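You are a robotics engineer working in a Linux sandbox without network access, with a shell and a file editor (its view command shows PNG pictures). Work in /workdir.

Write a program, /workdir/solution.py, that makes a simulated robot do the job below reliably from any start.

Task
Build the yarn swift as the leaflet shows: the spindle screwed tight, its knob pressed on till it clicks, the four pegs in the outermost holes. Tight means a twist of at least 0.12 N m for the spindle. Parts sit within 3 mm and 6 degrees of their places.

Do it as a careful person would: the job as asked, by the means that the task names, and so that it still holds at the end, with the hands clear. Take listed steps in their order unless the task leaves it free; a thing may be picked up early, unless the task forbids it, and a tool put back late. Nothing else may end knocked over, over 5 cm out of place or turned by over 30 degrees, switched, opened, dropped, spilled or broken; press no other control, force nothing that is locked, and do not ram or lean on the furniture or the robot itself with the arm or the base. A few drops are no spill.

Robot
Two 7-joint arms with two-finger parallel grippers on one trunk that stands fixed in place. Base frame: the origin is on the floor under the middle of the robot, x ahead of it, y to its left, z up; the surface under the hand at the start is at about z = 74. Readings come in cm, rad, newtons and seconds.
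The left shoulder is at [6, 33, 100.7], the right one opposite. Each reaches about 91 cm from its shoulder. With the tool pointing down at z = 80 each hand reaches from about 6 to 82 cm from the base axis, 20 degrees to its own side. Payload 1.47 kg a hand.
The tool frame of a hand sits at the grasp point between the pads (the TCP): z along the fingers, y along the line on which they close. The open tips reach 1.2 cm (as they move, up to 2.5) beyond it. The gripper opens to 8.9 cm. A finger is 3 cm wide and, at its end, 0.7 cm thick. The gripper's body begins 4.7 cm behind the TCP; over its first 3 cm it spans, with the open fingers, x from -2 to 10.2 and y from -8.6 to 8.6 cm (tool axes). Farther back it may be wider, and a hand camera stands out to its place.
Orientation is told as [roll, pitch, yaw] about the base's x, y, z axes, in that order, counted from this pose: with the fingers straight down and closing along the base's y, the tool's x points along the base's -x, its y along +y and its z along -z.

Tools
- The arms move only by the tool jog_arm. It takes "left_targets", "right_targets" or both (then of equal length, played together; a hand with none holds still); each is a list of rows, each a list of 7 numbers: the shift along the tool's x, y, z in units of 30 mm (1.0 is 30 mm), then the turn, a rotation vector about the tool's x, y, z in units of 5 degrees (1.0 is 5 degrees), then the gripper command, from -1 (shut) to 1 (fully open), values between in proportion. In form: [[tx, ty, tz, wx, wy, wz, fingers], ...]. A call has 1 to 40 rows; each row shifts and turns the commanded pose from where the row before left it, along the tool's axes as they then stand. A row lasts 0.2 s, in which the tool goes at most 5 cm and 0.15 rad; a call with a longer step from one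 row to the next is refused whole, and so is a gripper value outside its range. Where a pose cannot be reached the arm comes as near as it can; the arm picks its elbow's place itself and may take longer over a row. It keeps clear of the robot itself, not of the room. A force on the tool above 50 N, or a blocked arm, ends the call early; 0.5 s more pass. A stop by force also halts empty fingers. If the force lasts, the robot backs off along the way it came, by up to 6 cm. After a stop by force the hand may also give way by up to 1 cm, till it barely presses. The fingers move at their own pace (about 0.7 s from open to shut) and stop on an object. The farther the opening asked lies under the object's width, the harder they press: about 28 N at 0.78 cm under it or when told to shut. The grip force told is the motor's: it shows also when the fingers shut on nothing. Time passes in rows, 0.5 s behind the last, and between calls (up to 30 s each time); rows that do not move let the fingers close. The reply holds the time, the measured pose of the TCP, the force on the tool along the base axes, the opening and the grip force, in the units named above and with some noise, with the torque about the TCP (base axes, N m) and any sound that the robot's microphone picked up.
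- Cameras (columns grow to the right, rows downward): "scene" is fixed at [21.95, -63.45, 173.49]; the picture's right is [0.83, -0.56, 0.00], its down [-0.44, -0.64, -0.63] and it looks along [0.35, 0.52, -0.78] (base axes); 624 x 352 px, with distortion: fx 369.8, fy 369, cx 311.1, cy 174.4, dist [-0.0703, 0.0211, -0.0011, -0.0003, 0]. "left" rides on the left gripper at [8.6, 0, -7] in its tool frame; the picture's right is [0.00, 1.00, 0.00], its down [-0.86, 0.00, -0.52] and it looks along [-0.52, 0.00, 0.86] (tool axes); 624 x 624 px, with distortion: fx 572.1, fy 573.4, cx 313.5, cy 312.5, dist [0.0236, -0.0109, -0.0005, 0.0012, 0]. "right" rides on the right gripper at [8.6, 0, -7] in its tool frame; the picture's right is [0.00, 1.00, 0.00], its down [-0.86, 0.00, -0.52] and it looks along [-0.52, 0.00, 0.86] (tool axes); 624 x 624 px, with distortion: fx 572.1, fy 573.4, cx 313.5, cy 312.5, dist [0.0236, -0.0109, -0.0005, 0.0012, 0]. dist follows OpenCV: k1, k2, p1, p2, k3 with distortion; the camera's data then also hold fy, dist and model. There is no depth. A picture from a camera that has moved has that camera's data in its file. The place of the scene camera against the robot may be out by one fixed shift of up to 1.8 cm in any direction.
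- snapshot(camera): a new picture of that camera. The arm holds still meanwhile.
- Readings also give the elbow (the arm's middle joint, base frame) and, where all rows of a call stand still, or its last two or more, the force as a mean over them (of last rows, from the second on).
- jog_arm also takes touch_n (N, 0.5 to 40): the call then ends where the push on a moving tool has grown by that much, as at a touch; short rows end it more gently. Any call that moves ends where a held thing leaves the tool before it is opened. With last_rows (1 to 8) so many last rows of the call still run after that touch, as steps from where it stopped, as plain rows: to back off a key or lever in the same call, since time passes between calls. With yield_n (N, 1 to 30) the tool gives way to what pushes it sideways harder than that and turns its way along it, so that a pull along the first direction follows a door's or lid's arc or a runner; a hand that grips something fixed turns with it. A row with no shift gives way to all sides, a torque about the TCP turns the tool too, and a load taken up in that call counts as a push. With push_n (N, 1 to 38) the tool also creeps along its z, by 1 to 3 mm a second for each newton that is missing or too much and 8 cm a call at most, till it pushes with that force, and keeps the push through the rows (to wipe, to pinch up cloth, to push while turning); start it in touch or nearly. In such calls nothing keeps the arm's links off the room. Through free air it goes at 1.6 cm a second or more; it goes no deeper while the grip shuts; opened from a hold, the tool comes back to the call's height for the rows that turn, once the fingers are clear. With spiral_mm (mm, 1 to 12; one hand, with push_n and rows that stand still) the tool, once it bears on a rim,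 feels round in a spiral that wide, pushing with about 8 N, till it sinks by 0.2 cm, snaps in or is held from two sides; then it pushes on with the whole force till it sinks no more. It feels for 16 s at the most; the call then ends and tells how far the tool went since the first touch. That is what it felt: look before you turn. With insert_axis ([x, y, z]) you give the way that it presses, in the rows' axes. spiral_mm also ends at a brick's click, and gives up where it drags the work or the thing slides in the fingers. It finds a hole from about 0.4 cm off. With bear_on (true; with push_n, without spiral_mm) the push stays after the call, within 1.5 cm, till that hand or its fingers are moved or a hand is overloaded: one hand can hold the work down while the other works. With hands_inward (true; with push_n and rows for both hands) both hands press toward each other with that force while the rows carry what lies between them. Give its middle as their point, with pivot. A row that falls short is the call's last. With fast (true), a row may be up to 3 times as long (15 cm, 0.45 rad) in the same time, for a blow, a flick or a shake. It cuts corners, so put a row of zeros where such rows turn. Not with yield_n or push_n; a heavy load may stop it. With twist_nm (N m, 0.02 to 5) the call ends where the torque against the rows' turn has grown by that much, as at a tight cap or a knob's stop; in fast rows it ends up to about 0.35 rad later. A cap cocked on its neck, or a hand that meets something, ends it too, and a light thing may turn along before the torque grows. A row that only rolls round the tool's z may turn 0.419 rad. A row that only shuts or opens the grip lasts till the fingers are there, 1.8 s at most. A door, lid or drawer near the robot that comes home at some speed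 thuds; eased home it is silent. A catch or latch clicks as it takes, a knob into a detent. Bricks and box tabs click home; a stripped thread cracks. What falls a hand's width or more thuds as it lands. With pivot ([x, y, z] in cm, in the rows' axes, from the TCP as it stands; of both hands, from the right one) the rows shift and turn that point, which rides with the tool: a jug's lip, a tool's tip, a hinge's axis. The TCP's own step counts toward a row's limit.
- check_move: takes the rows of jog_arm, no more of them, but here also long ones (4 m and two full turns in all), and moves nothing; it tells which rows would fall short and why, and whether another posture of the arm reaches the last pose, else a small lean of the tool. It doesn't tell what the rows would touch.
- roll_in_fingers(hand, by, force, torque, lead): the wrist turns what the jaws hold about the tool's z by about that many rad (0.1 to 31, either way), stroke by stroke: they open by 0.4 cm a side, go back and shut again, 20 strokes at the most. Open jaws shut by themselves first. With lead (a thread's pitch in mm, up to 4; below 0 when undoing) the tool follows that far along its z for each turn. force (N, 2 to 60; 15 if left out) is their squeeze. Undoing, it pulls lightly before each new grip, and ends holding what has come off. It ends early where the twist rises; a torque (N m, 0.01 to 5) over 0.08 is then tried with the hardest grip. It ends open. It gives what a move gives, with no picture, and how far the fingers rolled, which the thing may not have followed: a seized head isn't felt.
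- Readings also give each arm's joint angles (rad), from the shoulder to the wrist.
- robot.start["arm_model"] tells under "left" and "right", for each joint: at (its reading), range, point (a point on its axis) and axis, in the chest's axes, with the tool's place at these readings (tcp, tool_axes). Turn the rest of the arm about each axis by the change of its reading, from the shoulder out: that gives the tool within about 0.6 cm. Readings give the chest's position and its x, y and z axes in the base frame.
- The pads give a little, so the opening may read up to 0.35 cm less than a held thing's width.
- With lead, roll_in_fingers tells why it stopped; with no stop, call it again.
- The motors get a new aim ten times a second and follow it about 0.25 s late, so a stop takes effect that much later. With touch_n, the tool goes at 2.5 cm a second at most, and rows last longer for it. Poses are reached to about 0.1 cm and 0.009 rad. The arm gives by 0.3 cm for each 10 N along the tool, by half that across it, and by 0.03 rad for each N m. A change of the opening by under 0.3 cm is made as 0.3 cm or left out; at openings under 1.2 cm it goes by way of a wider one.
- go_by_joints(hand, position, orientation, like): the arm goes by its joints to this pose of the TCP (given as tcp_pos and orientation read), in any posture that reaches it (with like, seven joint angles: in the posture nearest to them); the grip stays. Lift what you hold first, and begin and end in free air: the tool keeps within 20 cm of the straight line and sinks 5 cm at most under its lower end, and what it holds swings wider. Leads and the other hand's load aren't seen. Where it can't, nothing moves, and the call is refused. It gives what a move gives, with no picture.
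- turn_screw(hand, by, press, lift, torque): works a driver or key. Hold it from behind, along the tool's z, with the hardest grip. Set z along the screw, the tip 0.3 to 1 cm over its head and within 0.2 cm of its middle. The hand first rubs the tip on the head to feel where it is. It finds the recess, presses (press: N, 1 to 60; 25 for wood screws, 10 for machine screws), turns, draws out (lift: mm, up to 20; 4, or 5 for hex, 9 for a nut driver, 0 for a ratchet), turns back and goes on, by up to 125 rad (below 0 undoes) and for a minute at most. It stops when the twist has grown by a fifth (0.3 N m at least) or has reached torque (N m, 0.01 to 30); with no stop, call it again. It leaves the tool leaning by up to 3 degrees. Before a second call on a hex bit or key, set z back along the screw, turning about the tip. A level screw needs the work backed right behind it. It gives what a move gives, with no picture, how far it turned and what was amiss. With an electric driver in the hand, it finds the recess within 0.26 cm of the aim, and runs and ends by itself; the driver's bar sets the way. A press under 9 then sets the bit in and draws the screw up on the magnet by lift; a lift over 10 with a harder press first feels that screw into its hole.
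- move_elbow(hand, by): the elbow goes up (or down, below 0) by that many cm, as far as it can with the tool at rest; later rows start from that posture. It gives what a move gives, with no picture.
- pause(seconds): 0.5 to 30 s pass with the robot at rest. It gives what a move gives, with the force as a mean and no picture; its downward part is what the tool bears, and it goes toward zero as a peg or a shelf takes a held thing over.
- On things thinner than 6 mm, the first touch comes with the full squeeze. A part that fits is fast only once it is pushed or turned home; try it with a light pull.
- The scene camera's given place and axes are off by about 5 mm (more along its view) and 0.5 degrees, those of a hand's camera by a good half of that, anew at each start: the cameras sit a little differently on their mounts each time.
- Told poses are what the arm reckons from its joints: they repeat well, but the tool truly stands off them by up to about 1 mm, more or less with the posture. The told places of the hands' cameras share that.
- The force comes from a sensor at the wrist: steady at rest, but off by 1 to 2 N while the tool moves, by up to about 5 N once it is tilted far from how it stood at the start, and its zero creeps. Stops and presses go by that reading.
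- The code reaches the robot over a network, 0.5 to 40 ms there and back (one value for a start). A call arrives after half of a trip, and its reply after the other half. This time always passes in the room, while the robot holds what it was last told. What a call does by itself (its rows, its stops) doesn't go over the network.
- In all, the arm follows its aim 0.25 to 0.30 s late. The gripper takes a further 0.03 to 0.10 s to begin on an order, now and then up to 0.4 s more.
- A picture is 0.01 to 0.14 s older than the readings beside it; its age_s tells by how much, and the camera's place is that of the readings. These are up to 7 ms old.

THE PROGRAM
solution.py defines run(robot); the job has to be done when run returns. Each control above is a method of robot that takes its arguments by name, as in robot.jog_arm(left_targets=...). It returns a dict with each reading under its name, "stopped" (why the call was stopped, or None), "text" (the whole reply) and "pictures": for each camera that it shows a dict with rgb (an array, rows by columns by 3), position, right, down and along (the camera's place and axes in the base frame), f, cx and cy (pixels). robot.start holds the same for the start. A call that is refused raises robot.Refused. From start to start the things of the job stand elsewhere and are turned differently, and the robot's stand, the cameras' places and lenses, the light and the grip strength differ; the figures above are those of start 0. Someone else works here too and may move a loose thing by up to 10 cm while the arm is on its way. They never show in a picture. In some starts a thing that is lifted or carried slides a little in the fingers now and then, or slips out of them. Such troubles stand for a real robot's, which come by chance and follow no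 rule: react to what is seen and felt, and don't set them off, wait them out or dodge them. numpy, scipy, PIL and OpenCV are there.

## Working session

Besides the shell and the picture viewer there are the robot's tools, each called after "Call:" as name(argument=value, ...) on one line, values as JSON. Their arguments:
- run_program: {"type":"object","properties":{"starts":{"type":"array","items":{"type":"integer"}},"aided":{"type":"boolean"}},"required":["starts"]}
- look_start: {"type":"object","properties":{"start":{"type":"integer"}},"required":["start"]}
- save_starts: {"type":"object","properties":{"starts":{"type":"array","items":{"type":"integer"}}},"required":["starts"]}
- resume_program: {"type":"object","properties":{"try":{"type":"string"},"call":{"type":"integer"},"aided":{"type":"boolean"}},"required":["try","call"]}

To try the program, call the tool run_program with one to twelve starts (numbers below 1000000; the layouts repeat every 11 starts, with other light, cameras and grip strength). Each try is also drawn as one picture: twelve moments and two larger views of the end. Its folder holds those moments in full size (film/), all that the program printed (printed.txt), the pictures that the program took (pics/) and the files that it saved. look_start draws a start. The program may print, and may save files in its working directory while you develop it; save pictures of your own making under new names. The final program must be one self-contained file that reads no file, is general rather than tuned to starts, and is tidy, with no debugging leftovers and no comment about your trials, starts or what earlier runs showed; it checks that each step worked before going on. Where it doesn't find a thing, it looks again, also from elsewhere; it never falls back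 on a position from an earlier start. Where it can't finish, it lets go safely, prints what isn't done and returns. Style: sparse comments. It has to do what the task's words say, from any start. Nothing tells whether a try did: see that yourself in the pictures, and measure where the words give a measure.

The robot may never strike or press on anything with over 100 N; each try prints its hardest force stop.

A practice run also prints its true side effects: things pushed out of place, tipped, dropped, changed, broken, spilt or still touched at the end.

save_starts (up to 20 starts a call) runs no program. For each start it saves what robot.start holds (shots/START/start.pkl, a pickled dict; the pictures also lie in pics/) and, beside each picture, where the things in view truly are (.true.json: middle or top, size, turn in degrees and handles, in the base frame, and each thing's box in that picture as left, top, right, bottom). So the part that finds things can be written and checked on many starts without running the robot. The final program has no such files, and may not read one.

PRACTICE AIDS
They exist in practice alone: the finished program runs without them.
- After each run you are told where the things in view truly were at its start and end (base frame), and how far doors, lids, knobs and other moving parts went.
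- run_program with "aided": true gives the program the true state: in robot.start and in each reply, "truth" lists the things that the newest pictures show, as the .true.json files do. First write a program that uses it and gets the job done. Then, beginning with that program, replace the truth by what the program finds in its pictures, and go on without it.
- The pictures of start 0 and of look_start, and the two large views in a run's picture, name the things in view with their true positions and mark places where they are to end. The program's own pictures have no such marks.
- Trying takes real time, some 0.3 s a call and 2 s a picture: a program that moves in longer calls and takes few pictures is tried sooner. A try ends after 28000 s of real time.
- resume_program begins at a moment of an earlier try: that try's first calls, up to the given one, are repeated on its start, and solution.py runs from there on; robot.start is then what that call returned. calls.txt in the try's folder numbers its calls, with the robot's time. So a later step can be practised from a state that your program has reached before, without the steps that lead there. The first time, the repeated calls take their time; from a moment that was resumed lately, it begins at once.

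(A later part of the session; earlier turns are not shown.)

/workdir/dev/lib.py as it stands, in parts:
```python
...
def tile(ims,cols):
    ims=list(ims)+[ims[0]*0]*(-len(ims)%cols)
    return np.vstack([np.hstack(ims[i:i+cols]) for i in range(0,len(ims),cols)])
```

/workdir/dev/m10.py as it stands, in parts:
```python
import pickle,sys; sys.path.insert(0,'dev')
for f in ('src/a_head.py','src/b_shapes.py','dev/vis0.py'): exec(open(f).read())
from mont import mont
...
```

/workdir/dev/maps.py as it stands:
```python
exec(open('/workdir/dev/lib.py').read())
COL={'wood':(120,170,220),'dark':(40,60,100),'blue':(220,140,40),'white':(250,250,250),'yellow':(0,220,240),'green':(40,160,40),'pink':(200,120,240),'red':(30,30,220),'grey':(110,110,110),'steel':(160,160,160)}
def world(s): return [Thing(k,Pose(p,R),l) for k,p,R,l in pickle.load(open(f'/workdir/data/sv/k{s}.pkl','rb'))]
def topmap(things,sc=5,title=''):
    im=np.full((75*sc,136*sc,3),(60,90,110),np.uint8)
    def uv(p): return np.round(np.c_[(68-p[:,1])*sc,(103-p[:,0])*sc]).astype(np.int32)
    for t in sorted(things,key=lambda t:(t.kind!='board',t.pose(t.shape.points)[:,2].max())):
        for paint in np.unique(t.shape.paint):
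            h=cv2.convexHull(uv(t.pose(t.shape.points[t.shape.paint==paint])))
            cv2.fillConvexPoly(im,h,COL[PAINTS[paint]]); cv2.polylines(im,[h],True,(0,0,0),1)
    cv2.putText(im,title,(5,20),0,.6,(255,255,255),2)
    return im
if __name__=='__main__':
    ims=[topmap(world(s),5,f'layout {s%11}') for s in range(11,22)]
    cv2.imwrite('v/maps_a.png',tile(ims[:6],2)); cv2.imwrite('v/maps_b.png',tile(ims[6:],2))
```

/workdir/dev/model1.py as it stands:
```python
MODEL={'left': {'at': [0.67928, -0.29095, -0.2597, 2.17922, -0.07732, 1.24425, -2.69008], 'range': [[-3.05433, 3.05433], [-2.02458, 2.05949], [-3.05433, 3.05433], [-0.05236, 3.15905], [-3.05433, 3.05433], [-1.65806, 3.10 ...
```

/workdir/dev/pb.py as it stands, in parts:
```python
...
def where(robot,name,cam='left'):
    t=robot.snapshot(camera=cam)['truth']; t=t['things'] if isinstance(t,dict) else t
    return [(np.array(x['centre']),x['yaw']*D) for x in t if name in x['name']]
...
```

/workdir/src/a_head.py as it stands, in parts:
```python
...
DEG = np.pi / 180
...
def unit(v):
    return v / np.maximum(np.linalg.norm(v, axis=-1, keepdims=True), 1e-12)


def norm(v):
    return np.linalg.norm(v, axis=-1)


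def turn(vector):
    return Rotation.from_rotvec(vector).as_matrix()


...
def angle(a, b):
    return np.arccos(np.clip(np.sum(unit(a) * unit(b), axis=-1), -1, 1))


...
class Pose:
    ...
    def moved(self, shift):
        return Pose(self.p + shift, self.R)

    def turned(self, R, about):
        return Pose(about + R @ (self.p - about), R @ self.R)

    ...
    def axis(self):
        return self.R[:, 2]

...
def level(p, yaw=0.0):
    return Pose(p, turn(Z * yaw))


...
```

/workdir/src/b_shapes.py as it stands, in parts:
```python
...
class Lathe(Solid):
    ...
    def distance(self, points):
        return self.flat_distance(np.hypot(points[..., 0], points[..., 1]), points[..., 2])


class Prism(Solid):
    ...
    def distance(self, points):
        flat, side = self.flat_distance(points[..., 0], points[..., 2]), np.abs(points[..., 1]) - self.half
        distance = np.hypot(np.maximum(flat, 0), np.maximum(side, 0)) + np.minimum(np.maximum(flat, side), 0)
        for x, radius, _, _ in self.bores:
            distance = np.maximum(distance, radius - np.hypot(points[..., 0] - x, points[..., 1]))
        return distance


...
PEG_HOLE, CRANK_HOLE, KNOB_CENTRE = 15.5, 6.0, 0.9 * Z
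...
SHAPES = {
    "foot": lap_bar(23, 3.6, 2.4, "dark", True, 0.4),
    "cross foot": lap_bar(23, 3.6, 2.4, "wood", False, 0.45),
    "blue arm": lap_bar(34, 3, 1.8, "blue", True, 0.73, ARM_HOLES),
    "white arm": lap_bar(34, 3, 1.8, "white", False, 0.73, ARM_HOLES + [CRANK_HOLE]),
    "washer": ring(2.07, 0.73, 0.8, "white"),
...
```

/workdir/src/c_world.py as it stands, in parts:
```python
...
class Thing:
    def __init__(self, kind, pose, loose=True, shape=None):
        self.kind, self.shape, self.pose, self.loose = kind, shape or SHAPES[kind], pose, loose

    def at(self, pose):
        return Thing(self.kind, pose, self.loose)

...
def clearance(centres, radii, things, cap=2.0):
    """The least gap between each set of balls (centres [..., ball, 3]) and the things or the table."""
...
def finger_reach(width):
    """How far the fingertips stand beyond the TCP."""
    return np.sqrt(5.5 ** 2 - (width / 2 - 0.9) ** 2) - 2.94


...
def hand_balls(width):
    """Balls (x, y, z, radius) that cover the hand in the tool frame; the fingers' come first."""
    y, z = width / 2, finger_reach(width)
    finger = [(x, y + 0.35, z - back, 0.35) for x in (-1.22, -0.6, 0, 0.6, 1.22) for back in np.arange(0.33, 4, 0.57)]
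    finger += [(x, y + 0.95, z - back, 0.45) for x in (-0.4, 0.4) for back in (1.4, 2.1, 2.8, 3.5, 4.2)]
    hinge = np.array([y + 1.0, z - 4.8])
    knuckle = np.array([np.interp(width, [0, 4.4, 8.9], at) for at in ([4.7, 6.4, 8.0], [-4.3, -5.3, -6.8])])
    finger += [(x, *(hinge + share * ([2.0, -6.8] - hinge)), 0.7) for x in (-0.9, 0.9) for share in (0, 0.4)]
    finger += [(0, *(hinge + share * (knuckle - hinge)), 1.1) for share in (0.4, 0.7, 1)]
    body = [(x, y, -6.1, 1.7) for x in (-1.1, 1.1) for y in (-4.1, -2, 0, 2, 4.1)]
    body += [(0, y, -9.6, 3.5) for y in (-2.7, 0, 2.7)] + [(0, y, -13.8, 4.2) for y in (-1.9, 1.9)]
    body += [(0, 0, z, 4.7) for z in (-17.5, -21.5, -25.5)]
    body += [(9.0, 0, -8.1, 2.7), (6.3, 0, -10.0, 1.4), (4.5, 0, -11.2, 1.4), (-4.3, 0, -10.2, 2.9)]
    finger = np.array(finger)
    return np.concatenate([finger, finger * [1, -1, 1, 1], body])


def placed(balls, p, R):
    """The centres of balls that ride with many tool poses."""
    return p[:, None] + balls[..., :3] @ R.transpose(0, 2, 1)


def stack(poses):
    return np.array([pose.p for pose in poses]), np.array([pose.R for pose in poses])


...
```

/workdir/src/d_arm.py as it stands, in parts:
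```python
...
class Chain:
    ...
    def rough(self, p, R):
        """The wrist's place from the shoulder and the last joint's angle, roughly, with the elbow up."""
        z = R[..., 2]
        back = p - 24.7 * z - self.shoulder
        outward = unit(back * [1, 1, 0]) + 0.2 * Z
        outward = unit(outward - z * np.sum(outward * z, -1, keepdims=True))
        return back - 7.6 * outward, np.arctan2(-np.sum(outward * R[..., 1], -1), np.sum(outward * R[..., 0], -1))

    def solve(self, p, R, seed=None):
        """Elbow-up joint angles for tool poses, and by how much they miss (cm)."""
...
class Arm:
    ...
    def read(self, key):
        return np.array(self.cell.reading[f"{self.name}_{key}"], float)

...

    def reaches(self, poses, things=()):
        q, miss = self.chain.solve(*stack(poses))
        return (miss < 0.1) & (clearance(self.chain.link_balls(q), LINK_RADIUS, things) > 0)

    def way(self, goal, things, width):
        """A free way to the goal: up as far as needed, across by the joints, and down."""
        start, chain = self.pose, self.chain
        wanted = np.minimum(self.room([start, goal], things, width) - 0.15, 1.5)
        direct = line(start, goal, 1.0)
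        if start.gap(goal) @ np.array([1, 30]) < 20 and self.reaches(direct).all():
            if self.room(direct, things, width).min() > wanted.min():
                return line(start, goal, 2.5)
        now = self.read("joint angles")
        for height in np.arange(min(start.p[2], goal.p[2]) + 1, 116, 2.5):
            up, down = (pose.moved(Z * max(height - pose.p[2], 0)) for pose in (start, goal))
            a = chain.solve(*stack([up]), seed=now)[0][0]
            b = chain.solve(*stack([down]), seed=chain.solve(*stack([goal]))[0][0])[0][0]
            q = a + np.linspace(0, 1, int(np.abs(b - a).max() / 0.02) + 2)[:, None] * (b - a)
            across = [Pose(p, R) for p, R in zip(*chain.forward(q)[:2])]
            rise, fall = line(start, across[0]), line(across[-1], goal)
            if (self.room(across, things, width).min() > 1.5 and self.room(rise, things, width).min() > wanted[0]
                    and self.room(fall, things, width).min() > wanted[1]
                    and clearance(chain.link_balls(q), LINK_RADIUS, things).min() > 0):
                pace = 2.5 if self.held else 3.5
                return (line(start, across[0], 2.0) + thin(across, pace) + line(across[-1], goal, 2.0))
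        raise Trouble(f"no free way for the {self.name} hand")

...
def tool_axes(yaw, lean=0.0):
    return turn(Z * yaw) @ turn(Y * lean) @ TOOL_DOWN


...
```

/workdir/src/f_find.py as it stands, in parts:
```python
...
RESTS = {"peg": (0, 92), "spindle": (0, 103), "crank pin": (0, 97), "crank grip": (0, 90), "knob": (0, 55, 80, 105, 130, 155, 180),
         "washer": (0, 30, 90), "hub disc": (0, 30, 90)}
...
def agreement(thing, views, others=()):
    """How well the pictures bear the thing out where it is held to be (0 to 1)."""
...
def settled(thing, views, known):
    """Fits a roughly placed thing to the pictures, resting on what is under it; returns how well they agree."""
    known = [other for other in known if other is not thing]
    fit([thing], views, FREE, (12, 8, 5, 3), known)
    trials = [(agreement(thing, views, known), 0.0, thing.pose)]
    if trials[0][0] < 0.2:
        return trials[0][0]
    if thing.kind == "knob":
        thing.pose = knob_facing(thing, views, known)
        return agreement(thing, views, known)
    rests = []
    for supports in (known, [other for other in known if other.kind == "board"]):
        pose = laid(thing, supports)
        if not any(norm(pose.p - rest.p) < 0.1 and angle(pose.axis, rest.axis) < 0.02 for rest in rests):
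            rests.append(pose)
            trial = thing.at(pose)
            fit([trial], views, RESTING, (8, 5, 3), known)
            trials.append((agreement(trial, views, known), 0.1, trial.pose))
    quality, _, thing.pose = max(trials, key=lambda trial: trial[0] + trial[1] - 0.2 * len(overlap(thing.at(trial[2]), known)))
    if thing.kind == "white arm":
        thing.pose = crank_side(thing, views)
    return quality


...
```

View /workdir/v/maps_a.png

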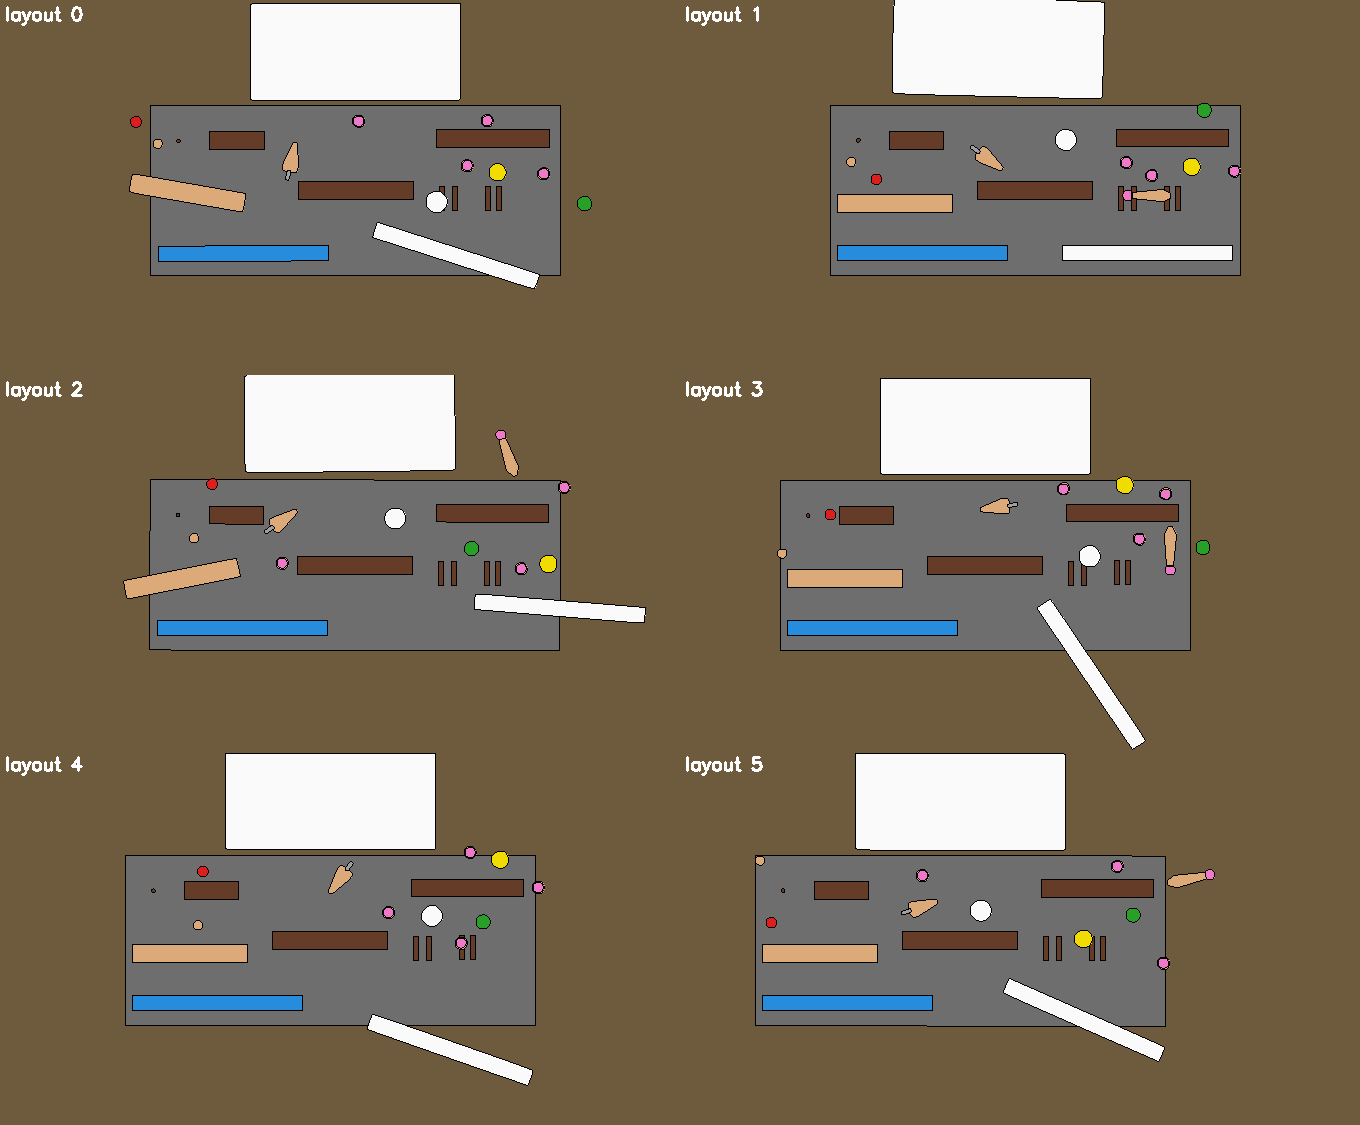

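View /workdir/v/maps_b.png

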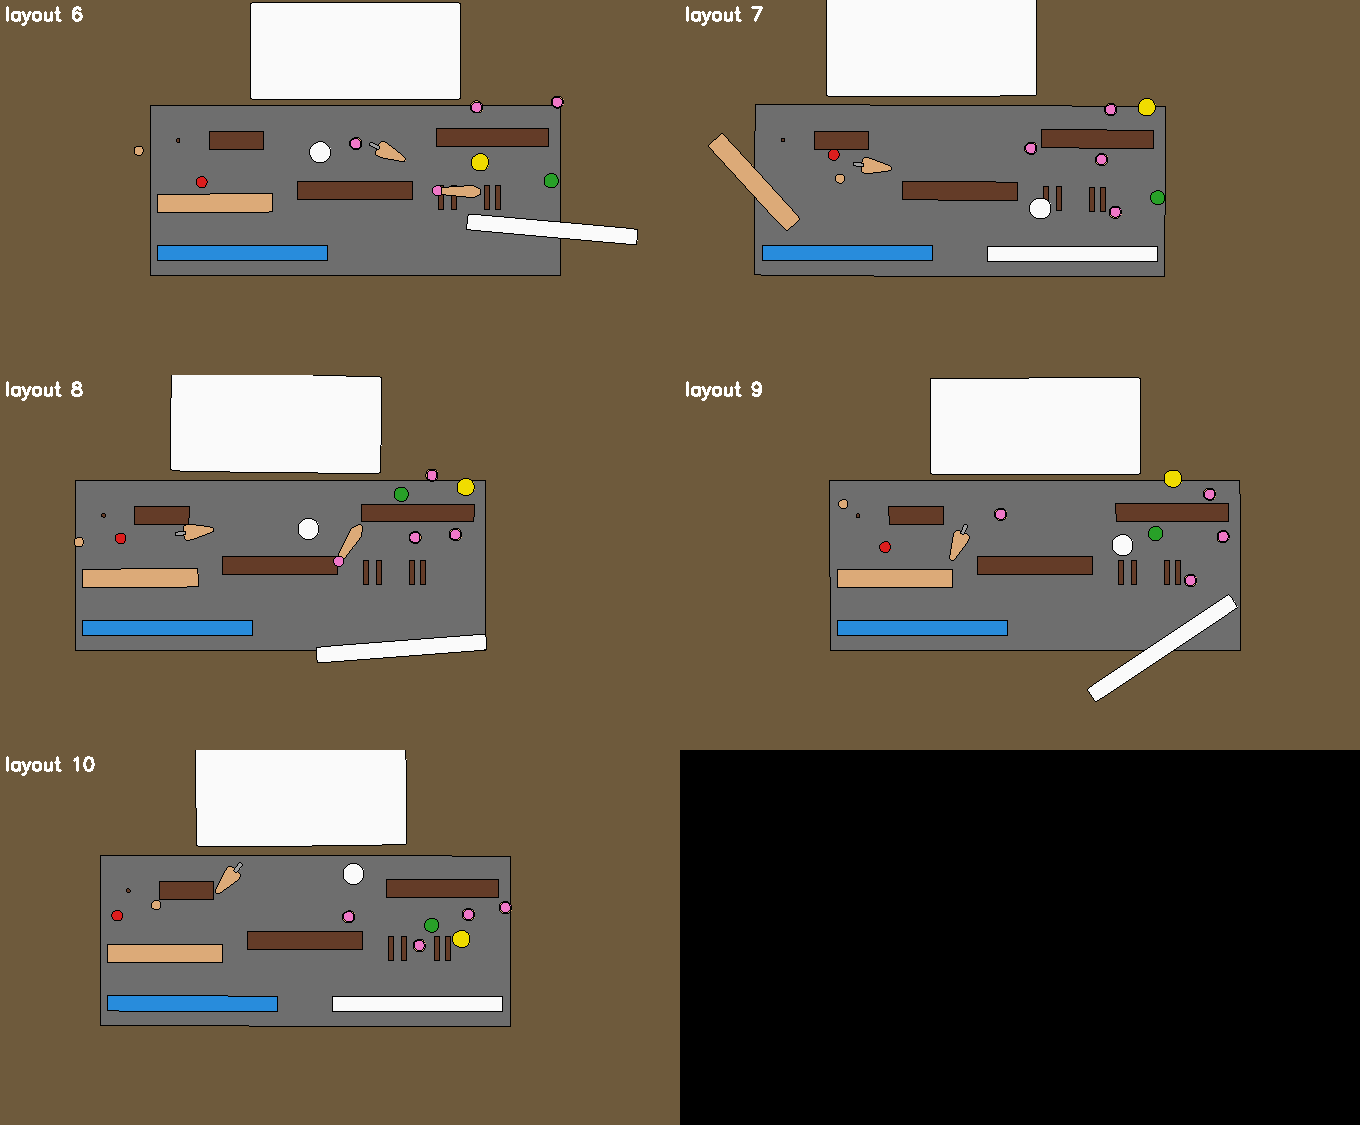

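```bash
cd /workdir; python3 - <<'EOF'
import re
s=open('src/c_world.py').read()
s=s.replace('''        self.kind, self.shape, self.pose, self.loose = kind, shape or SHAPES[kind], pose, loose
''','''        self.kind, self.shape, self.pose, self.loose = kind, shape or SHAPES[kind], pose, loose
        self.entry = 0.0
''')
s=s.replace('''    finger += [(x, y + 0.95''','''    finger += [(x, y + 0.35, z - 0.13, 0.13) for x in (-1.38, 1.38)]
    finger += [(x, y + 0.95''')
open('src/c_world.py','w').write(s)
s=open('src/f_find.py').read()
s=s.replace("trials.append((agreement(trial, views, known), 0.1, trial.pose))","trials.append((agreement(trial, views, known), 0.15, trial.pose))")
open('src/f_find.py','w').write(s)
s=open('src/a_head.py').read()
s=s.replace('''    def turned(self, R, about):''','''    def back(self, distance):
        return self.moved(-distance * self.axis)

    def turned(self, R, about):''')
open('src/a_head.py','w').write(s)
EOF
cat > src/g_plan.py <<'EOF'


# ---------------------------------------------------------------- grips and routes

HOVER, SPARE, HOP, FAIR = 4.5, 0.9, 2.5, 5.0
# Where on the pads a part is held: offset across the fingers, distance from their tips, and cost.
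PADS = [(0, 1.3, 0), (0, 0.7, 0.3), (0.85, 0.6, 0.8), (-0.85, 0.6, 0.8)]
RING_PADS = [(0, 0.3, 0), (0.9, 0.15, 0.8), (-0.9, 0.15, 0.8), (1.1, 0.05, 1.4), (-1.1, 0.05, 1.4)]
BAR_PADS = [(0, 0.72, 0), (0, 0.45, 0.4), (0, 0.15, 1.0)]
SLIGHT, STEEP, ACROSS = (0, 10, 20, 30), (0, 15, 30, 45), (30, 40, 50, 60, 75, 90, 110, 130)
# For each part: (x, z) of the contact, width there, the tool's angles to the part's axis, pads, and cost.
HOLDS = {
    "cross foot": [((x, 0.9), 3.6, SLIGHT, BAR_PADS, 0.5 * (abs(x) - 3.8)) for x in (-7, -3.8, 3.8, 7)],
    "blue arm": [((x, 0.9), 3.0, SLIGHT, BAR_PADS, 0.7 * (abs(x) - 3.5)) for x in (-7, -3.5, 3.5, 7)],
    "washer": [((0, 0.42), 4.1, SLIGHT + (45,), RING_PADS, 0)],
    "hub disc": [((0, 0.42), 3.4, SLIGHT + (45,), RING_PADS, 0)],
    "spindle": [((0, 5.0), 1.4, (0, 15) + ACROSS, PADS, 0), ((0, 2.65), 3.0, ACROSS, PADS, 0.6)],
    "knob": [((0, 0.9), 2.7, STEEP + (60, 75, 90, 105), PADS[1:], -0.3)],
    "peg": [((0, 8.6), 2.0, STEEP, PADS[:2], 0), ((0, 4.7), 1.3, ACROSS, PADS, 0), ((0, 6.0), 1.3, ACROSS, PADS[:2], 0.2)],
    "crank pin": [((0, 4.6), 0.8, (0, 15) + ACROSS, PADS, 0)],
    "crank grip": [((0, 2.0), 2.1, STEEP + (60, 75, 90), PADS, 0)],
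}
HOLDS["white arm"] = HOLDS["blue arm"]


class Grips:
    """Ways to hold a part: the tool's poses in the part's frame, with their widths and costs."""

    def __init__(self, poses, widths, costs):
        self.poses, self.widths, self.costs = poses, np.array(widths), np.array(costs, float)


@functools.lru_cache(None)
def grips_of(kind):
    found = []
    for (x, z), width, angles, pads, cost in HOLDS[kind]:
        balls = hand_balls(round(width + SPARE, 1))
        tilts = sorted({side * a * DEG for a in angles for side in (-1, 1)})
        for tilt, (offset, depth, pad_cost) in itertools.product(tilts, pads):
            for R in [tool_axes(0, tilt)] + [tool_axes(np.pi, tilt)] * (not SHAPES[kind].round):
                tool = Pose([x, 0, z] - R @ [offset, 0, finger_reach(width) - depth], R)
                centres = np.concatenate([tool.back(distance)(balls[:, :3]) for distance in (0, 1, 2, 3)])
                if (SHAPES[kind].distance(centres) - np.tile(balls[:, 3], 4)).min() > 0.25:
                    found.append((tool, width, cost + pad_cost))
    return Grips(*zip(*found))


def equivalents(kind, pose):
    """The poses in which a part fills the same room; those of a round part begin with its y level."""
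    if not SHAPES[kind].round:
        return [pose] if kind == "white arm" else [pose, pose @ level([0, 0, 0], np.pi)]
    across = np.cross(Z, pose.axis) if norm(pose.axis[:2]) > 0.12 else np.cross(pose.axis, X)
    first = Pose(pose.p, np.c_[np.cross(unit(across), pose.axis), unit(across), pose.axis])
    ends = [first]
    if kind in ("washer", "hub disc", "crank grip"):
        ends.append(first.turned(turn(np.pi * unit(across)), first(SHAPES[kind].middle)))
    return [end @ level([0, 0, 0], spin) for end in ends for spin in np.arange(24) * np.pi / 12]


def strain(arm, p, R):
    """How hard tool poses are for the arm, by its reach and its last joint."""
    wrist, roll = arm.chain.rough(p, R)
    far, roll = norm(wrist), np.abs(roll)
    cost = (np.maximum(far - 58, 0) / 5) ** 2 + (np.maximum(36 - far, 0) / 6) ** 2 + 0.06 * roll ** 2
    return np.where((far < 63.5) & (roll < 2.5), cost + (np.maximum(roll - 2, 0) / 0.5) ** 2, np.inf)


def crowding(p, R, width, entry, things):
    """A cost for how close the hand comes to things on its ways in and out; infinite where it would touch."""
    shut, wide = hand_balls(round(width, 1)), hand_balls(round(width + SPARE, 1))
    steps = [(shut, 0, 0), (wide, 0, 0), (wide, 0, 0.45), (shut, 0, 0.45)]
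    steps += [(wide, back, 0.2) for back in (1.5, 3, HOVER)] + [(shut, 0, up) for up in np.arange(1.5, entry + 3, 1.5)]
    cost, live = np.zeros(len(p)), np.arange(len(p))
    for balls, back, up in steps:
        if len(live):
            centres = placed(balls, p[live] - back * R[live, :, 2] + up * Z, R[live])
            gap = clearance(centres, balls[:, 3] + 0.4 * (balls[:, 3] > 1), things, 0.6)
            tight = np.where(gap < 0.14, np.inf, 12 * (0.6 - gap) ** 2) if up else np.where(gap < 0.04, np.inf, 0)
            cost[live] = np.maximum(cost[live], tight)
            live = live[np.isfinite(cost[live])]
    return cost


class Stances:
    """For each arm and grip, the best tool pose that holds a part at a pose, and its cost."""

    def __init__(self, arms, thing, grips, pose, entry, things, favour=None):
        things = [other for other in things if other is not thing]
        (frame_p, frame_R), (grip_p, grip_R) = stack(equivalents(thing.kind, pose)), stack(grips.poses)
        p, R = placed(grip_p, frame_p, frame_R).reshape(-1, 3), (frame_R[:, None] @ grip_R).reshape(-1, 3, 3)
        lean, slant = np.arccos(np.clip(-R[:, 2, 2], -1, 1)), np.abs(R[:, 2, 1])
        posture = np.where((lean < 75 * DEG) & (slant < 0.55), (lean / 0.9) ** 2 + 5 * slant ** 2, np.inf)
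        costs = np.array([posture + np.maximum(strain(arm, p, R), strain(arm, p - HOVER * R[..., 2], R)) for arm in arms])
        widths = np.tile(grips.widths, len(frame_p))
        for width in np.unique(widths):
            live = np.flatnonzero(np.isfinite(costs.min(0)) & (widths == width))
            costs[:, live] += crowding(p[live], R[live], width, entry, things)
        for arm, cost in zip(arms, costs):
            if favour:
                cost += favour(arm, p, R)
            table = cost.reshape(len(frame_p), -1)
            table[np.argsort(np.argsort(table, 0), 0) > 2] = np.inf
            live = np.flatnonzero(np.isfinite(cost))
            if len(live):
                cost[live[~arm.reaches(p[live], R[live], things)]] = np.inf
        costs = costs.reshape(len(arms), len(frame_p), -1)
        self.costs, self.best = costs.min(1), costs.argmin(1) * len(grip_p) + np.arange(len(grip_p))
        self.p, self.R = p, R

    def tool(self, arm, grip):
        return Pose(self.p[self.best[arm, grip]], self.R[self.best[arm, grip]])


class Station:
    """A place for a part on a support; entry is how far the part goes into it or onto it."""

    def __init__(self, support, local, entry=0.0, cost=0.0):
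        self.support, self.local, self.entry, self.cost = support, local, entry, cost

    @property
    def pose(self):
        return self.support.pose @ self.local


def footprint_gap(thing, other):
    """The distance between two things as seen from above."""
    hulls = [cv2.convexHull(np.float32(t.pose(t.shape.points)[:, :2])) for t in (thing, other)]
    return min(-cv2.pointPolygonTest(hull, point.tolist(), True) for hull, points in (hulls, hulls[::-1])
               for point in np.linspace(points[:, 0], np.roll(points[:, 0], 1, 0), 12).reshape(-1, 2))


def waypoints(thing, things):
    """Stations, clear of the swift, where a part may wait or be gripped anew."""
    kind, shape, board = thing.kind, thing.shape, things[0]
    others = [other for other in things[1:] if other is not thing]
    holes = [(rack, x, radius) for rack in others if "rack" in rack.kind for x, radius, _, _ in rack.shape.bores
             if all(footprint_gap(Thing("dowel", rack.pose @ Pose([x, 0, 0])), other) > 1.2 for other in others if other.loose)]
    headings = [turn(Z * yaw) for yaw in np.arange(8) * np.pi / 4]
    stations, rests = [], [(turn(Z * np.pi / 2), 0.0)]
    if kind in ("peg", "crank pin", "spindle"):
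        depth = 2.0 if kind == "spindle" else 1.5
        stations = [Station(rack, Pose([x, 0, 2 - depth]), depth) for rack, x, radius in holes if radius > 0.5 or depth > 1.5]
        rests = [(R @ turn(Y * RESTS[kind][1] * DEG), 1.5) for R in headings]
    elif kind == "knob":
        cradles = [R @ turn(Y * tilt * DEG) for R in headings for tilt in (80, 105)]
        stations = [Station(rack, Pose([x, 0, 3.29] - R @ KNOB_CENTRE, R), cost=0.5) for rack, x, _ in holes[1:4:2] for R in cradles]
    for R, cost in rests:
        offset = R @ shape.middle * [1, 1, 0] + (shape.points @ R[2]).min() * Z
        spots = [Station(board, Pose([x, y, 0] - offset, R), cost=cost) for y in (0, -8, 8, -16, 16, -26, 26)
                 for x in (-22.5, -27)]
        free = (spot for spot in spots if all(footprint_gap(thing.at(spot.pose), other) > 3 for other in others))
        stations += itertools.islice(free, 8 if len(rests) == 1 else 1)
    return stations


class Route:
    """The cheapest way of a part to one of its goals, by way of other stations if need be."""

    def __init__(self, arms, thing, goals, things):
        self.arms, self.thing, self.goals, self.things, self.grips = arms, thing, goals, things, grips_of(thing.kind)
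        self.stations, self.tables, self.widened = [], [], False
        self.add(goals)

    def add(self, stations):
        self.stations += stations
        self.tables += [Stances(self.arms, self.thing, self.grips, station.pose, station.entry, self.things).costs
                        for station in stations]
        hops = np.array([self.hops(table, station.pose).min((1, 2)) for station, table in zip(self.stations, self.tables)])
        self.onward = np.where(np.arange(len(hops)) < len(self.goals), 0.0, np.inf)
        for _ in range(3):
            self.onward = np.minimum(self.onward, HOP + (hops + self.onward).min(1))

    def hops(self, table, pose):
        """The cost of carrying the part from the pose to each station, for each arm and grip."""
        costs = table + self.grips.costs + self.tables + np.array([station.cost for station in self.stations])[:, None, None]
        if self.thing.kind == "knob" and pose.axis[2] < 0.97:
            costs[[station.entry > 0 for station in self.stations]] = np.inf
        return costs

    def first_move(self, favour=None):
        """The arm, the tool's pose, the grip's index and the station for the next move, or None."""
        thing = self.thing
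        here = Stances(self.arms, thing, self.grips, thing.pose, thing.entry, self.things, favour)
        totals = self.hops(here.costs, thing.pose) + self.onward[:, None, None]
        if totals.min() > FAIR and np.isfinite(here.costs.min()) and not self.widened:
            self.widened = True
            self.add(waypoints(thing, self.things))
            totals = self.hops(here.costs, thing.pose) + self.onward[:, None, None]
        station, arm, grip = np.unravel_index(np.argmin(totals), totals.shape)
        self.cost = totals.min()
        return (self.arms[arm], here.tool(arm, grip), grip, self.stations[station]) if np.isfinite(self.cost) else None
EOF
python3 - <<'EOF'
s=open('/workdir/src/d_arm.py').read()
s=s.replace('''    def reaches(self, poses, things=()):
        q, miss = self.chain.solve(*stack(poses))
''','''    def reaches(self, p, R, things=()):
        q, miss = self.chain.solve(p, R)
''').replace("self.reaches(direct).all()","self.reaches(*stack(direct)).all()")
open('/workdir/src/d_arm.py','w').write(s)
EOF
cat dev/model1.py | cut -c1-300
cat > dev/t10.py <<'EOF'
exec(open('/workdir/dev/maps.py').read().split("if __name__")[0]); exec(open('/workdir/dev/model1.py').read())
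class C: reading={'chest position':[0,0,100.71],'chest axes':np.eye(3).tolist(),'arm_model':MODEL}
arms=[Arm(C,n) for n in('left','right')]
for k in HOLDS: print(k,len(grips_of(k).poses),end='; ')
print()
def show(tool): 
    return f"lean{angle(tool.axis,-Z)/DEG:.0f}{'u' if tool.R[2,0]>0 else 'd'}"
def bring(thing,goals,W):
    out=''
    t0=time.time(); r=Route(arms,thing,goals,W)
    for hop in range(4):
        m=r.first_move()
        if m is None: out+=' NO PLAN'; break
        arm,tool,g,st=m; G=r.grips
        dst=Stances([arm],thing,Grips([G.poses[g]],[G.widths[g]],[0]),st.pose,st.entry,W)
        out+=f" [{r.cost:.1f} {arm.name[0]} w{G.widths[g]} c{G.costs[g]:.1f} {show(tool)}>{show(dst.tool(0,0))}"+("" if st in goals else f" {st.support.kind} t{angle(st.pose.axis,Z)/DEG:.0f}")+"]"
        thing.pose,thing.entry=st.pose,st.entry
        if st in goals: break
    if m is None: thing.pose=goals[0].pose
    return out+f' {time.time()-t0:.0f}s', r
for s in map(int,sys.argv[1:]):
    W=world(s); get=lambda k:next(t for t in W if t.kind==k); foot=get('foot')
    if np.sin(foot.pose.yaw)>0: foot.pose=foot.pose@level([0,0,0],np.pi)
    print('--- layout',s%11,'y0 %.0f'%foot.pose.p[1])
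    steps=[('cross foot',Station(foot,level([0,0,0],np.pi/2),2.4)),('spindle',Station(foot,Pose([0,0,1.15]),1.25)),('washer',Station(foot,Pose([0,0,3.7]),4.4)),
      ('blue arm',Station(foot,level([0,0,4.5],np.pi/4),3.6)),('white arm',Station(foot,level([0,0,4.5],-np.pi/4),3.6)),('hub disc',Station(foot,Pose([0,0,6.3]),1.8)),('knob',Station(foot,Pose([0,0,7.3]),0.8))]
    b,w=get('blue arm'),get('white arm')
    steps+=[('peg',Station(a,Pose([x,0,.3]),1.5)) for a,x in((w,-15.5),(w,15.5),(b,15.5),(b,-15.5))]+[('crank pin',Station(w,Pose([6,0,.3]),1.5)),('crank grip',Station(w,Pose([6,0,2.4]),4.1))]
    done=[foot]
    for kind,goal in steps:
        if kind=='peg' and goal.support is b and b.pose.R[0,0]<0: b.pose=b.pose@level([0,0,0],np.pi)
        if not SHAPES[kind].round:
            ghost=Thing(kind,goal.pose)
            for o in W:
                if o.loose and o not in done and o.kind!=kind and o.kind!='blue arm' and footprint_gap(ghost,o)<6:
                    g=grips_of(o.kind); c=[(Stances(arms,o,g,o.pose,o.entry,T).costs+g.costs).min() for T in([t for t in W if t.kind!=kind],[t for t in W if t.kind!=kind]+[ghost])]
                    if footprint_gap(ghost,o)<.7 or c[1]>c[0]+2:
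                        print('   park',o.kind,'gap %.1f'%footprint_gap(ghost,o),np.array(c),bring(o,waypoints(o,W),W)[0])
        c=[t for t in W if t.kind==kind and t not in done]
        if len(c)>1:
            def cost(t):
                r=Route(arms,t,[goal],W); r.widened=True; r.first_move(); return r.cost
            c.sort(key=lambda t:(cost(t),-t.pose.p[1]))
        t=c[0]; tilt=angle(t.pose.axis,Z)/DEG
        print(f'{kind:10s} t{tilt:3.0f}',bring(t,[goal],W)[0],flush=True); done.append(t)
        if kind=='spindle': t.pose=t.pose.moved(-.75*Z)
EOF
OMP_NUM_THREADS=1 python3 dev/t10.py 11 12
```

```text
MODEL={'left': {'at': [0.67928, -0.29095, -0.2597, 2.17922, -0.07732, 1.24425, -2.69008], 'range': [[-3.05433, 3.05433], [-2.02458, 2.05949], [-3.05433, 3.05433], [-0.05236, 3.15905], [-3.05433, 3.05433], [-1.65806, 3.10669], [-3.05433, 3.05433]], 'point': [[6.0, 33.0, 0.0], [6.0, 33.0, 0.0], [-0.54
cross foot 160; blue arm 168; washer 45; hub disc 45; spindle 94; knob 45; peg 94; crank pin 64; crank grip 52; white arm 168; 
--- layout 0 y0 -3
cross foot t  0  [0.5 l w3.6 c0.0 lean0d>lean0u] 0s
spindle    t104  NO PLAN 2s
washer     t 13  [0.2 r w4.1 c0.0 lean7d>lean10u] 1s
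blue arm   t  0  [0.2 l w3.0 c0.0 lean0u>lean0u] 0s
white arm  t  0  [0.7 r w3.0 c0.0 lean0u>lean0d] 0s
hub disc   t  0  [0.9 r w3.4 c0.8 lean10u>lean10u] 0s
knob       t146  NO PLAN 0s
peg        t  0  [1.2 r w1.3 c0.0 lean30u>lean30u] 0s
peg        t  0  [0.0 r w2.0 c0.0 lean0d>lean0u] 1s
peg        t  0  [0.3 r w2.0 c0.0 lean15u>lean15u] 0s
peg        t  0  [0.7 r w2.0 c0.0 lean30u>lean30u] 1s
crank pin  t  2  [0.2 l w0.8 c0.0 lean15u>lean15u] 1s
crank grip t  0  [0.2 l w2.1 c0.0 lean15u>lean15u] 0s
--- layout 1 y0 -3
cross foot t  0  [0.6 l w3.6 c0.0 lean0d>lean0u] 0s
spindle    t104  NO PLAN 2s
washer     t  0  [1.1 r w4.1 c0.8 lean20u>lean20u] 0s
blue arm   t  0  [0.1 l w3.0 c0.0 lean0u>lean0u] 0s
white arm  t  0  [0.5 r w3.0 c0.0 lean0d>lean0u] 0s
hub disc   t  1  [0.2 r w3.4 c0.0 lean1d>lean0u] 0s
knob       t  0  [1.2 r w2.7 c0.5 lean30u>lean30u] 0s
peg        t  1  [1.1 r w1.3 c0.0 lean29u>lean30u] 0s
peg        t  0  [0.0 r w2.0 c0.0 lean0d>lean0u] 1s
peg        t  0  [0.2 r w2.0 c0.0 lean15u>lean15u] 0s
peg        t 89  [2.7 r w1.3 c0.8 lean29d>lean60u] 1s
crank pin  t  0  [0.2 l w0.8 c0.0 lean15u>lean15u] 1s
crank grip t  0  [0.2 l w2.1 c0.0 lean15u>lean15u] 1s
```

```bash
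cd /workdir; cat > dev/t11.py <<'EOF'
src=open('/workdir/dev/t10.py').read().split("for s in map")[0]; exec(src)
def desc(G,g):
    t=G.poses[g]; a=np.arctan2(t.axis[0],-t.axis[2])/DEG
    return f"a{a:.0f} w{G.widths[g]} c{G.costs[g]:.1f}"
W=world(11); get=lambda k:next(t for t in W if t.kind==k); foot=get('foot')
get('cross foot').pose=foot.pose@level([0,0,0],np.pi/2)
for kind,goal in(('spindle',Station(foot,Pose([0,0,1.15]),1.25)),('knob',Station(foot,Pose([0,0,7.3]),.8))):
    t=get(kind); G=grips_of(kind)
    a=Stances(arms,t,G,t.pose,0,W).costs; b=Stances(arms,t,G,goal.pose,goal.entry,W).costs
    print(kind,t.pose.p,t.pose.axis)
    print(' here',[(desc(G,g),a[:,g]) for g in range(len(G.poses)) if np.isfinite(a[:,g].min())])
    print(' goal',[(desc(G,g)) for g in range(len(G.poses)) if np.isfinite(b[:,g].min())])
EOF
OMP_NUM_THREADS=1 python3 dev/t11.py | cut -c1-1800
```

```text
cross foot 160; blue arm 168; washer 45; hub disc 45; spindle 94; knob 45; peg 94; crank pin 64; crank grip 52; white arm 168; 
spindle [67.15 10.66 77.12] [ 0.95 -0.22 -0.24]
 here [('a-110 w1.4 c0.8', array([0.23,  inf])), ('a130 w3.0 c0.9', array([ inf, 1.97])), ('a130 w3.0 c1.4', array([ inf, 0.99])), ('a110 w3.0 c0.9', array([ inf, 1.89])), ('a110 w3.0 c1.4', array([ inf, 2.11])), ('a-110 w3.0 c0.6', array([0.02,  inf])), ('a-110 w3.0 c0.9', array([0.02, 1.34])), ('a-110 w3.0 c1.4', array([2.43,  inf])), ('a-110 w3.0 c1.4', array([0.02, 1.54])), ('a-130 w3.0 c0.9', array([0.81, 1.54])), ('a-130 w3.0 c1.4', array([0.26, 0.73]))]
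 goal ['a60 w1.4 c0.8', 'a50 w1.4 c0.8', 'a40 w1.4 c0.3', 'a40 w1.4 c0.8', 'a30 w1.4 c0.3', 'a30 w1.4 c0.8', 'a30 w1.4 c0.8', 'a15 w1.4 c0.3', 'a15 w1.4 c0.8', 'a15 w1.4 c0.8', 'a0 w1.4 c0.0', 'a0 w1.4 c0.3', 'a0 w1.4 c0.8', 'a0 w1.4 c0.8', 'a-15 w1.4 c0.3', 'a-15 w1.4 c0.8', 'a-15 w1.4 c0.8', 'a-30 w1.4 c0.3', 'a-30 w1.4 c0.8', 'a-30 w1.4 c0.8', 'a-40 w1.4 c0.3', 'a-40 w1.4 c0.8', 'a-50 w1.4 c0.8', 'a-60 w1.4 c0.8', 'a-75 w1.4 c0.8', 'a50 w3.0 c1.4', 'a40 w3.0 c1.4', 'a30 w3.0 c0.9', 'a30 w3.0 c1.4', 'a-30 w3.0 c0.9', 'a-30 w3.0 c1.4', 'a-40 w3.0 c1.4', 'a-50 w3.0 c1.4', 'a-60 w3.0 c1.4']
knob [ 62.26 -49.31  76.15] [ 0.11  0.54 -0.83]
 here []
 goal ['a60 w2.7 c0.0', 'a60 w2.7 c0.5', 'a60 w2.7 c0.5', 'a45 w2.7 c0.0', 'a45 w2.7 c0.5', 'a45 w2.7 c0.5', 'a30 w2.7 c0.0', 'a30 w2.7 c0.5', 'a30 w2.7 c0.5', 'a15 w2.7 c0.0', 'a15 w2.7 c0.5', 'a15 w2.7 c0.5', 'a0 w2.7 c0.0', 'a0 w2.7 c0.5', 'a0 w2.7 c0.5', 'a-15 w2.7 c0.0', 'a-15 w2.7 c0.5', 'a-15 w2.7 c0.5', 'a-30 w2.7 c0.0', 'a-30 w2.7 c0.5', 'a-30 w2.7 c0.5', 'a-45 w2.7 c0.0', 'a-45 w2.7 c0.5', 'a-45 w2.7 c0.5', 'a-60 w2.7 c0.0', 'a-60 w2.7 c0.5', 'a-60 w2.7 c0.5', 'a-75 w2.7 c0.0', 'a-75 w2.7 c0.5', 'a-75 w2.7 c0.5']
```

```bash
cd /workdir; python3 - <<'EOF'
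s=open('src/g_plan.py').read()
s=s.replace('''PADS = [(0, 1.3, 0), (0, 0.7, 0.3), (0.85, 0.6, 0.8), (-0.85, 0.6, 0.8)]''','''PADS = [(0, 1.3, 0), (0, 0.7, 0.3), (0.8, 0.6, 0.8), (-0.8, 0.6, 0.8), (1.0, 0.45, 1.5), (-1.0, 0.45, 1.5)]''')
s=s.replace('''[((0, 5.0), 1.4, (0, 15) + ACROSS, PADS, 0), ((0, 2.65)''','''[((0, 5.6), 1.4, (0, 15) + ACROSS, PADS, 0), ((0, 2.65)''')
s=s.replace('''STEEP + (60, 75, 90, 105), PADS[1:], -0.3)''','''range(0, 180, 15), PADS[1:4], -0.3)''')
open('src/g_plan.py','w').write(s)
EOF
OMP_NUM_THREADS=1 python3 dev/t10.py 11 12 13 14 | grep -v "^cross foot 1"
```

```text
--- layout 0 y0 -3
cross foot t  0  [0.5 l w3.6 c0.0 lean0d>lean0u] 0s
spindle    t104  [8.1 l w3.0 c0.6 lean6u>lean7u board t103] [3.3 l w1.4 c0.8 lean53u>lean50d] 4s
washer     t 13  [0.2 r w4.1 c0.0 lean7d>lean10u] 1s
blue arm   t  0  [0.2 l w3.0 c0.0 lean0u>lean0u] 0s
white arm  t  0  [0.7 r w3.0 c0.0 lean0u>lean0d] 0s
hub disc   t  0  [0.9 r w3.4 c0.8 lean10u>lean10u] 0s
knob       t146  NO PLAN 3s
peg        t  0  [1.2 r w1.3 c0.0 lean30u>lean30u] 1s
peg        t  0  [0.0 r w2.0 c0.0 lean0d>lean0u] 1s
peg        t  0  [0.3 r w2.0 c0.0 lean15u>lean15u] 1s
peg        t  0  [0.7 r w2.0 c0.0 lean30u>lean30u] 1s
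crank pin  t  2  [0.2 l w0.8 c0.0 lean15u>lean15u] 1s
crank grip t  0  [0.2 l w2.1 c0.0 lean15u>lean15u] 1s
--- layout 1 y0 -3
cross foot t  0  [0.6 l w3.6 c0.0 lean0d>lean0u] 0s
spindle    t104  [9.3 l w3.0 c0.9 lean16d>lean7d board t103] [3.9 r w1.4 c1.5 lean53u>lean50d] 4s
washer     t  0  [1.1 r w4.1 c0.8 lean20u>lean20u] 0s
blue arm   t  0  [0.1 l w3.0 c0.0 lean0u>lean0u] 0s
white arm  t  0  [0.5 r w3.0 c0.0 lean0d>lean0u] 0s
hub disc   t  1  [0.2 r w3.4 c0.0 lean1d>lean0u] 0s
knob       t  0  [1.2 r w2.7 c0.5 lean15u>lean15u] 0s
peg        t  1  [1.1 r w1.3 c0.0 lean29u>lean30u] 1s
peg        t  0  [0.0 r w2.0 c0.0 lean0d>lean0u] 1s
peg        t  0  [0.2 r w2.0 c0.0 lean15u>lean15u] 1s
peg        t 89  [2.7 r w1.3 c0.8 lean29d>lean60u] 1s
crank pin  t  0  [0.2 l w0.8 c0.0 lean15u>lean15u] 1s
crank grip t  0  [0.2 l w2.1 c0.0 lean15u>lean15u] 1s
--- layout 2 y0 -3
cross foot t  0  [0.5 l w3.6 c0.0 lean0u>lean0u] 0s
spindle    t104  [9.7 l w1.4 c0.8 lean6u>lean7u board t103] [3.8 r w1.4 c1.5 lean53u>lean50d] 4s
washer     t  0  [1.1 r w4.1 c0.8 lean10u>lean10u] 0s
blue arm   t  0  [0.2 l w3.0 c0.0 lean0u>lean0u] 0s
white arm  t  3  [0.5 r w3.0 c0.0 lean3d>lean0d] 0s
hub disc   t  1  [1.0 r w3.4 c0.8 lean1u>lean0d] 0s
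knob       t  0  [0.2 r w2.7 c0.0 lean0d>lean0d] 0s
peg        t  0  [0.6 l w2.0 c0.0 lean15u>lean15u] 1s
peg        t  0  [0.0 r w2.0 c0.0 lean0d>lean0d] 1s
peg        t  0  [0.7 r w1.3 c0.0 lean30u>lean30u] 1s
peg        t 92  [9.6 r w1.3 c0.8 lean38u>lean38u board t92] [2.7 l w1.3 c0.8 lean32d>lean60u] 4s
crank pin  t  3  [0.2 l w0.8 c0.0 lean14u>lean15u] 1s
crank grip t  0  [0.7 l w2.1 c0.0 lean30u>lean30u] 1s
--- layout 3 y0 7
   park spindle gap -1.0 [1.83 1.83]  [3.5 l w3.0 c0.9 lean20u>lean13u] 3s
cross foot t  0  [0.5 l w3.6 c0.0 lean0d>lean0u] 0s
spindle    t103  [3.3 l w1.4 c0.8 lean53u>lean50d] 1s
washer     t 10  [0.1 r w4.1 c0.0 lean3u>lean10u] 1s
blue arm   t  0  [0.2 l w3.0 c0.0 lean0u>lean0u] 0s
white arm  t  3  [0.6 l w3.0 c0.0 lean3d>lean0d] 0s
hub disc   t  1  [1.6 r w3.4 c0.8 lean21u>lean20u] 0s
knob       t124  NO PLAN 3s
peg        t  1  [2.0 l w2.0 c0.0 lean46u>lean45u] 0s
peg        t  0  [0.0 r w2.0 c0.0 lean0d>lean0u] 1s
peg        t  0  [0.7 r w2.0 c0.0 lean30u>lean30u] 1s
peg        t 92  [2.6 r w1.3 c0.8 lean42u>lean50d] 1s
crank pin  t  1  [0.0 l w0.8 c0.0 lean1u>lean0u] 1s
crank grip t  1  [1.3 l w2.1 c0.8 lean15u>lean15u] 1s
```

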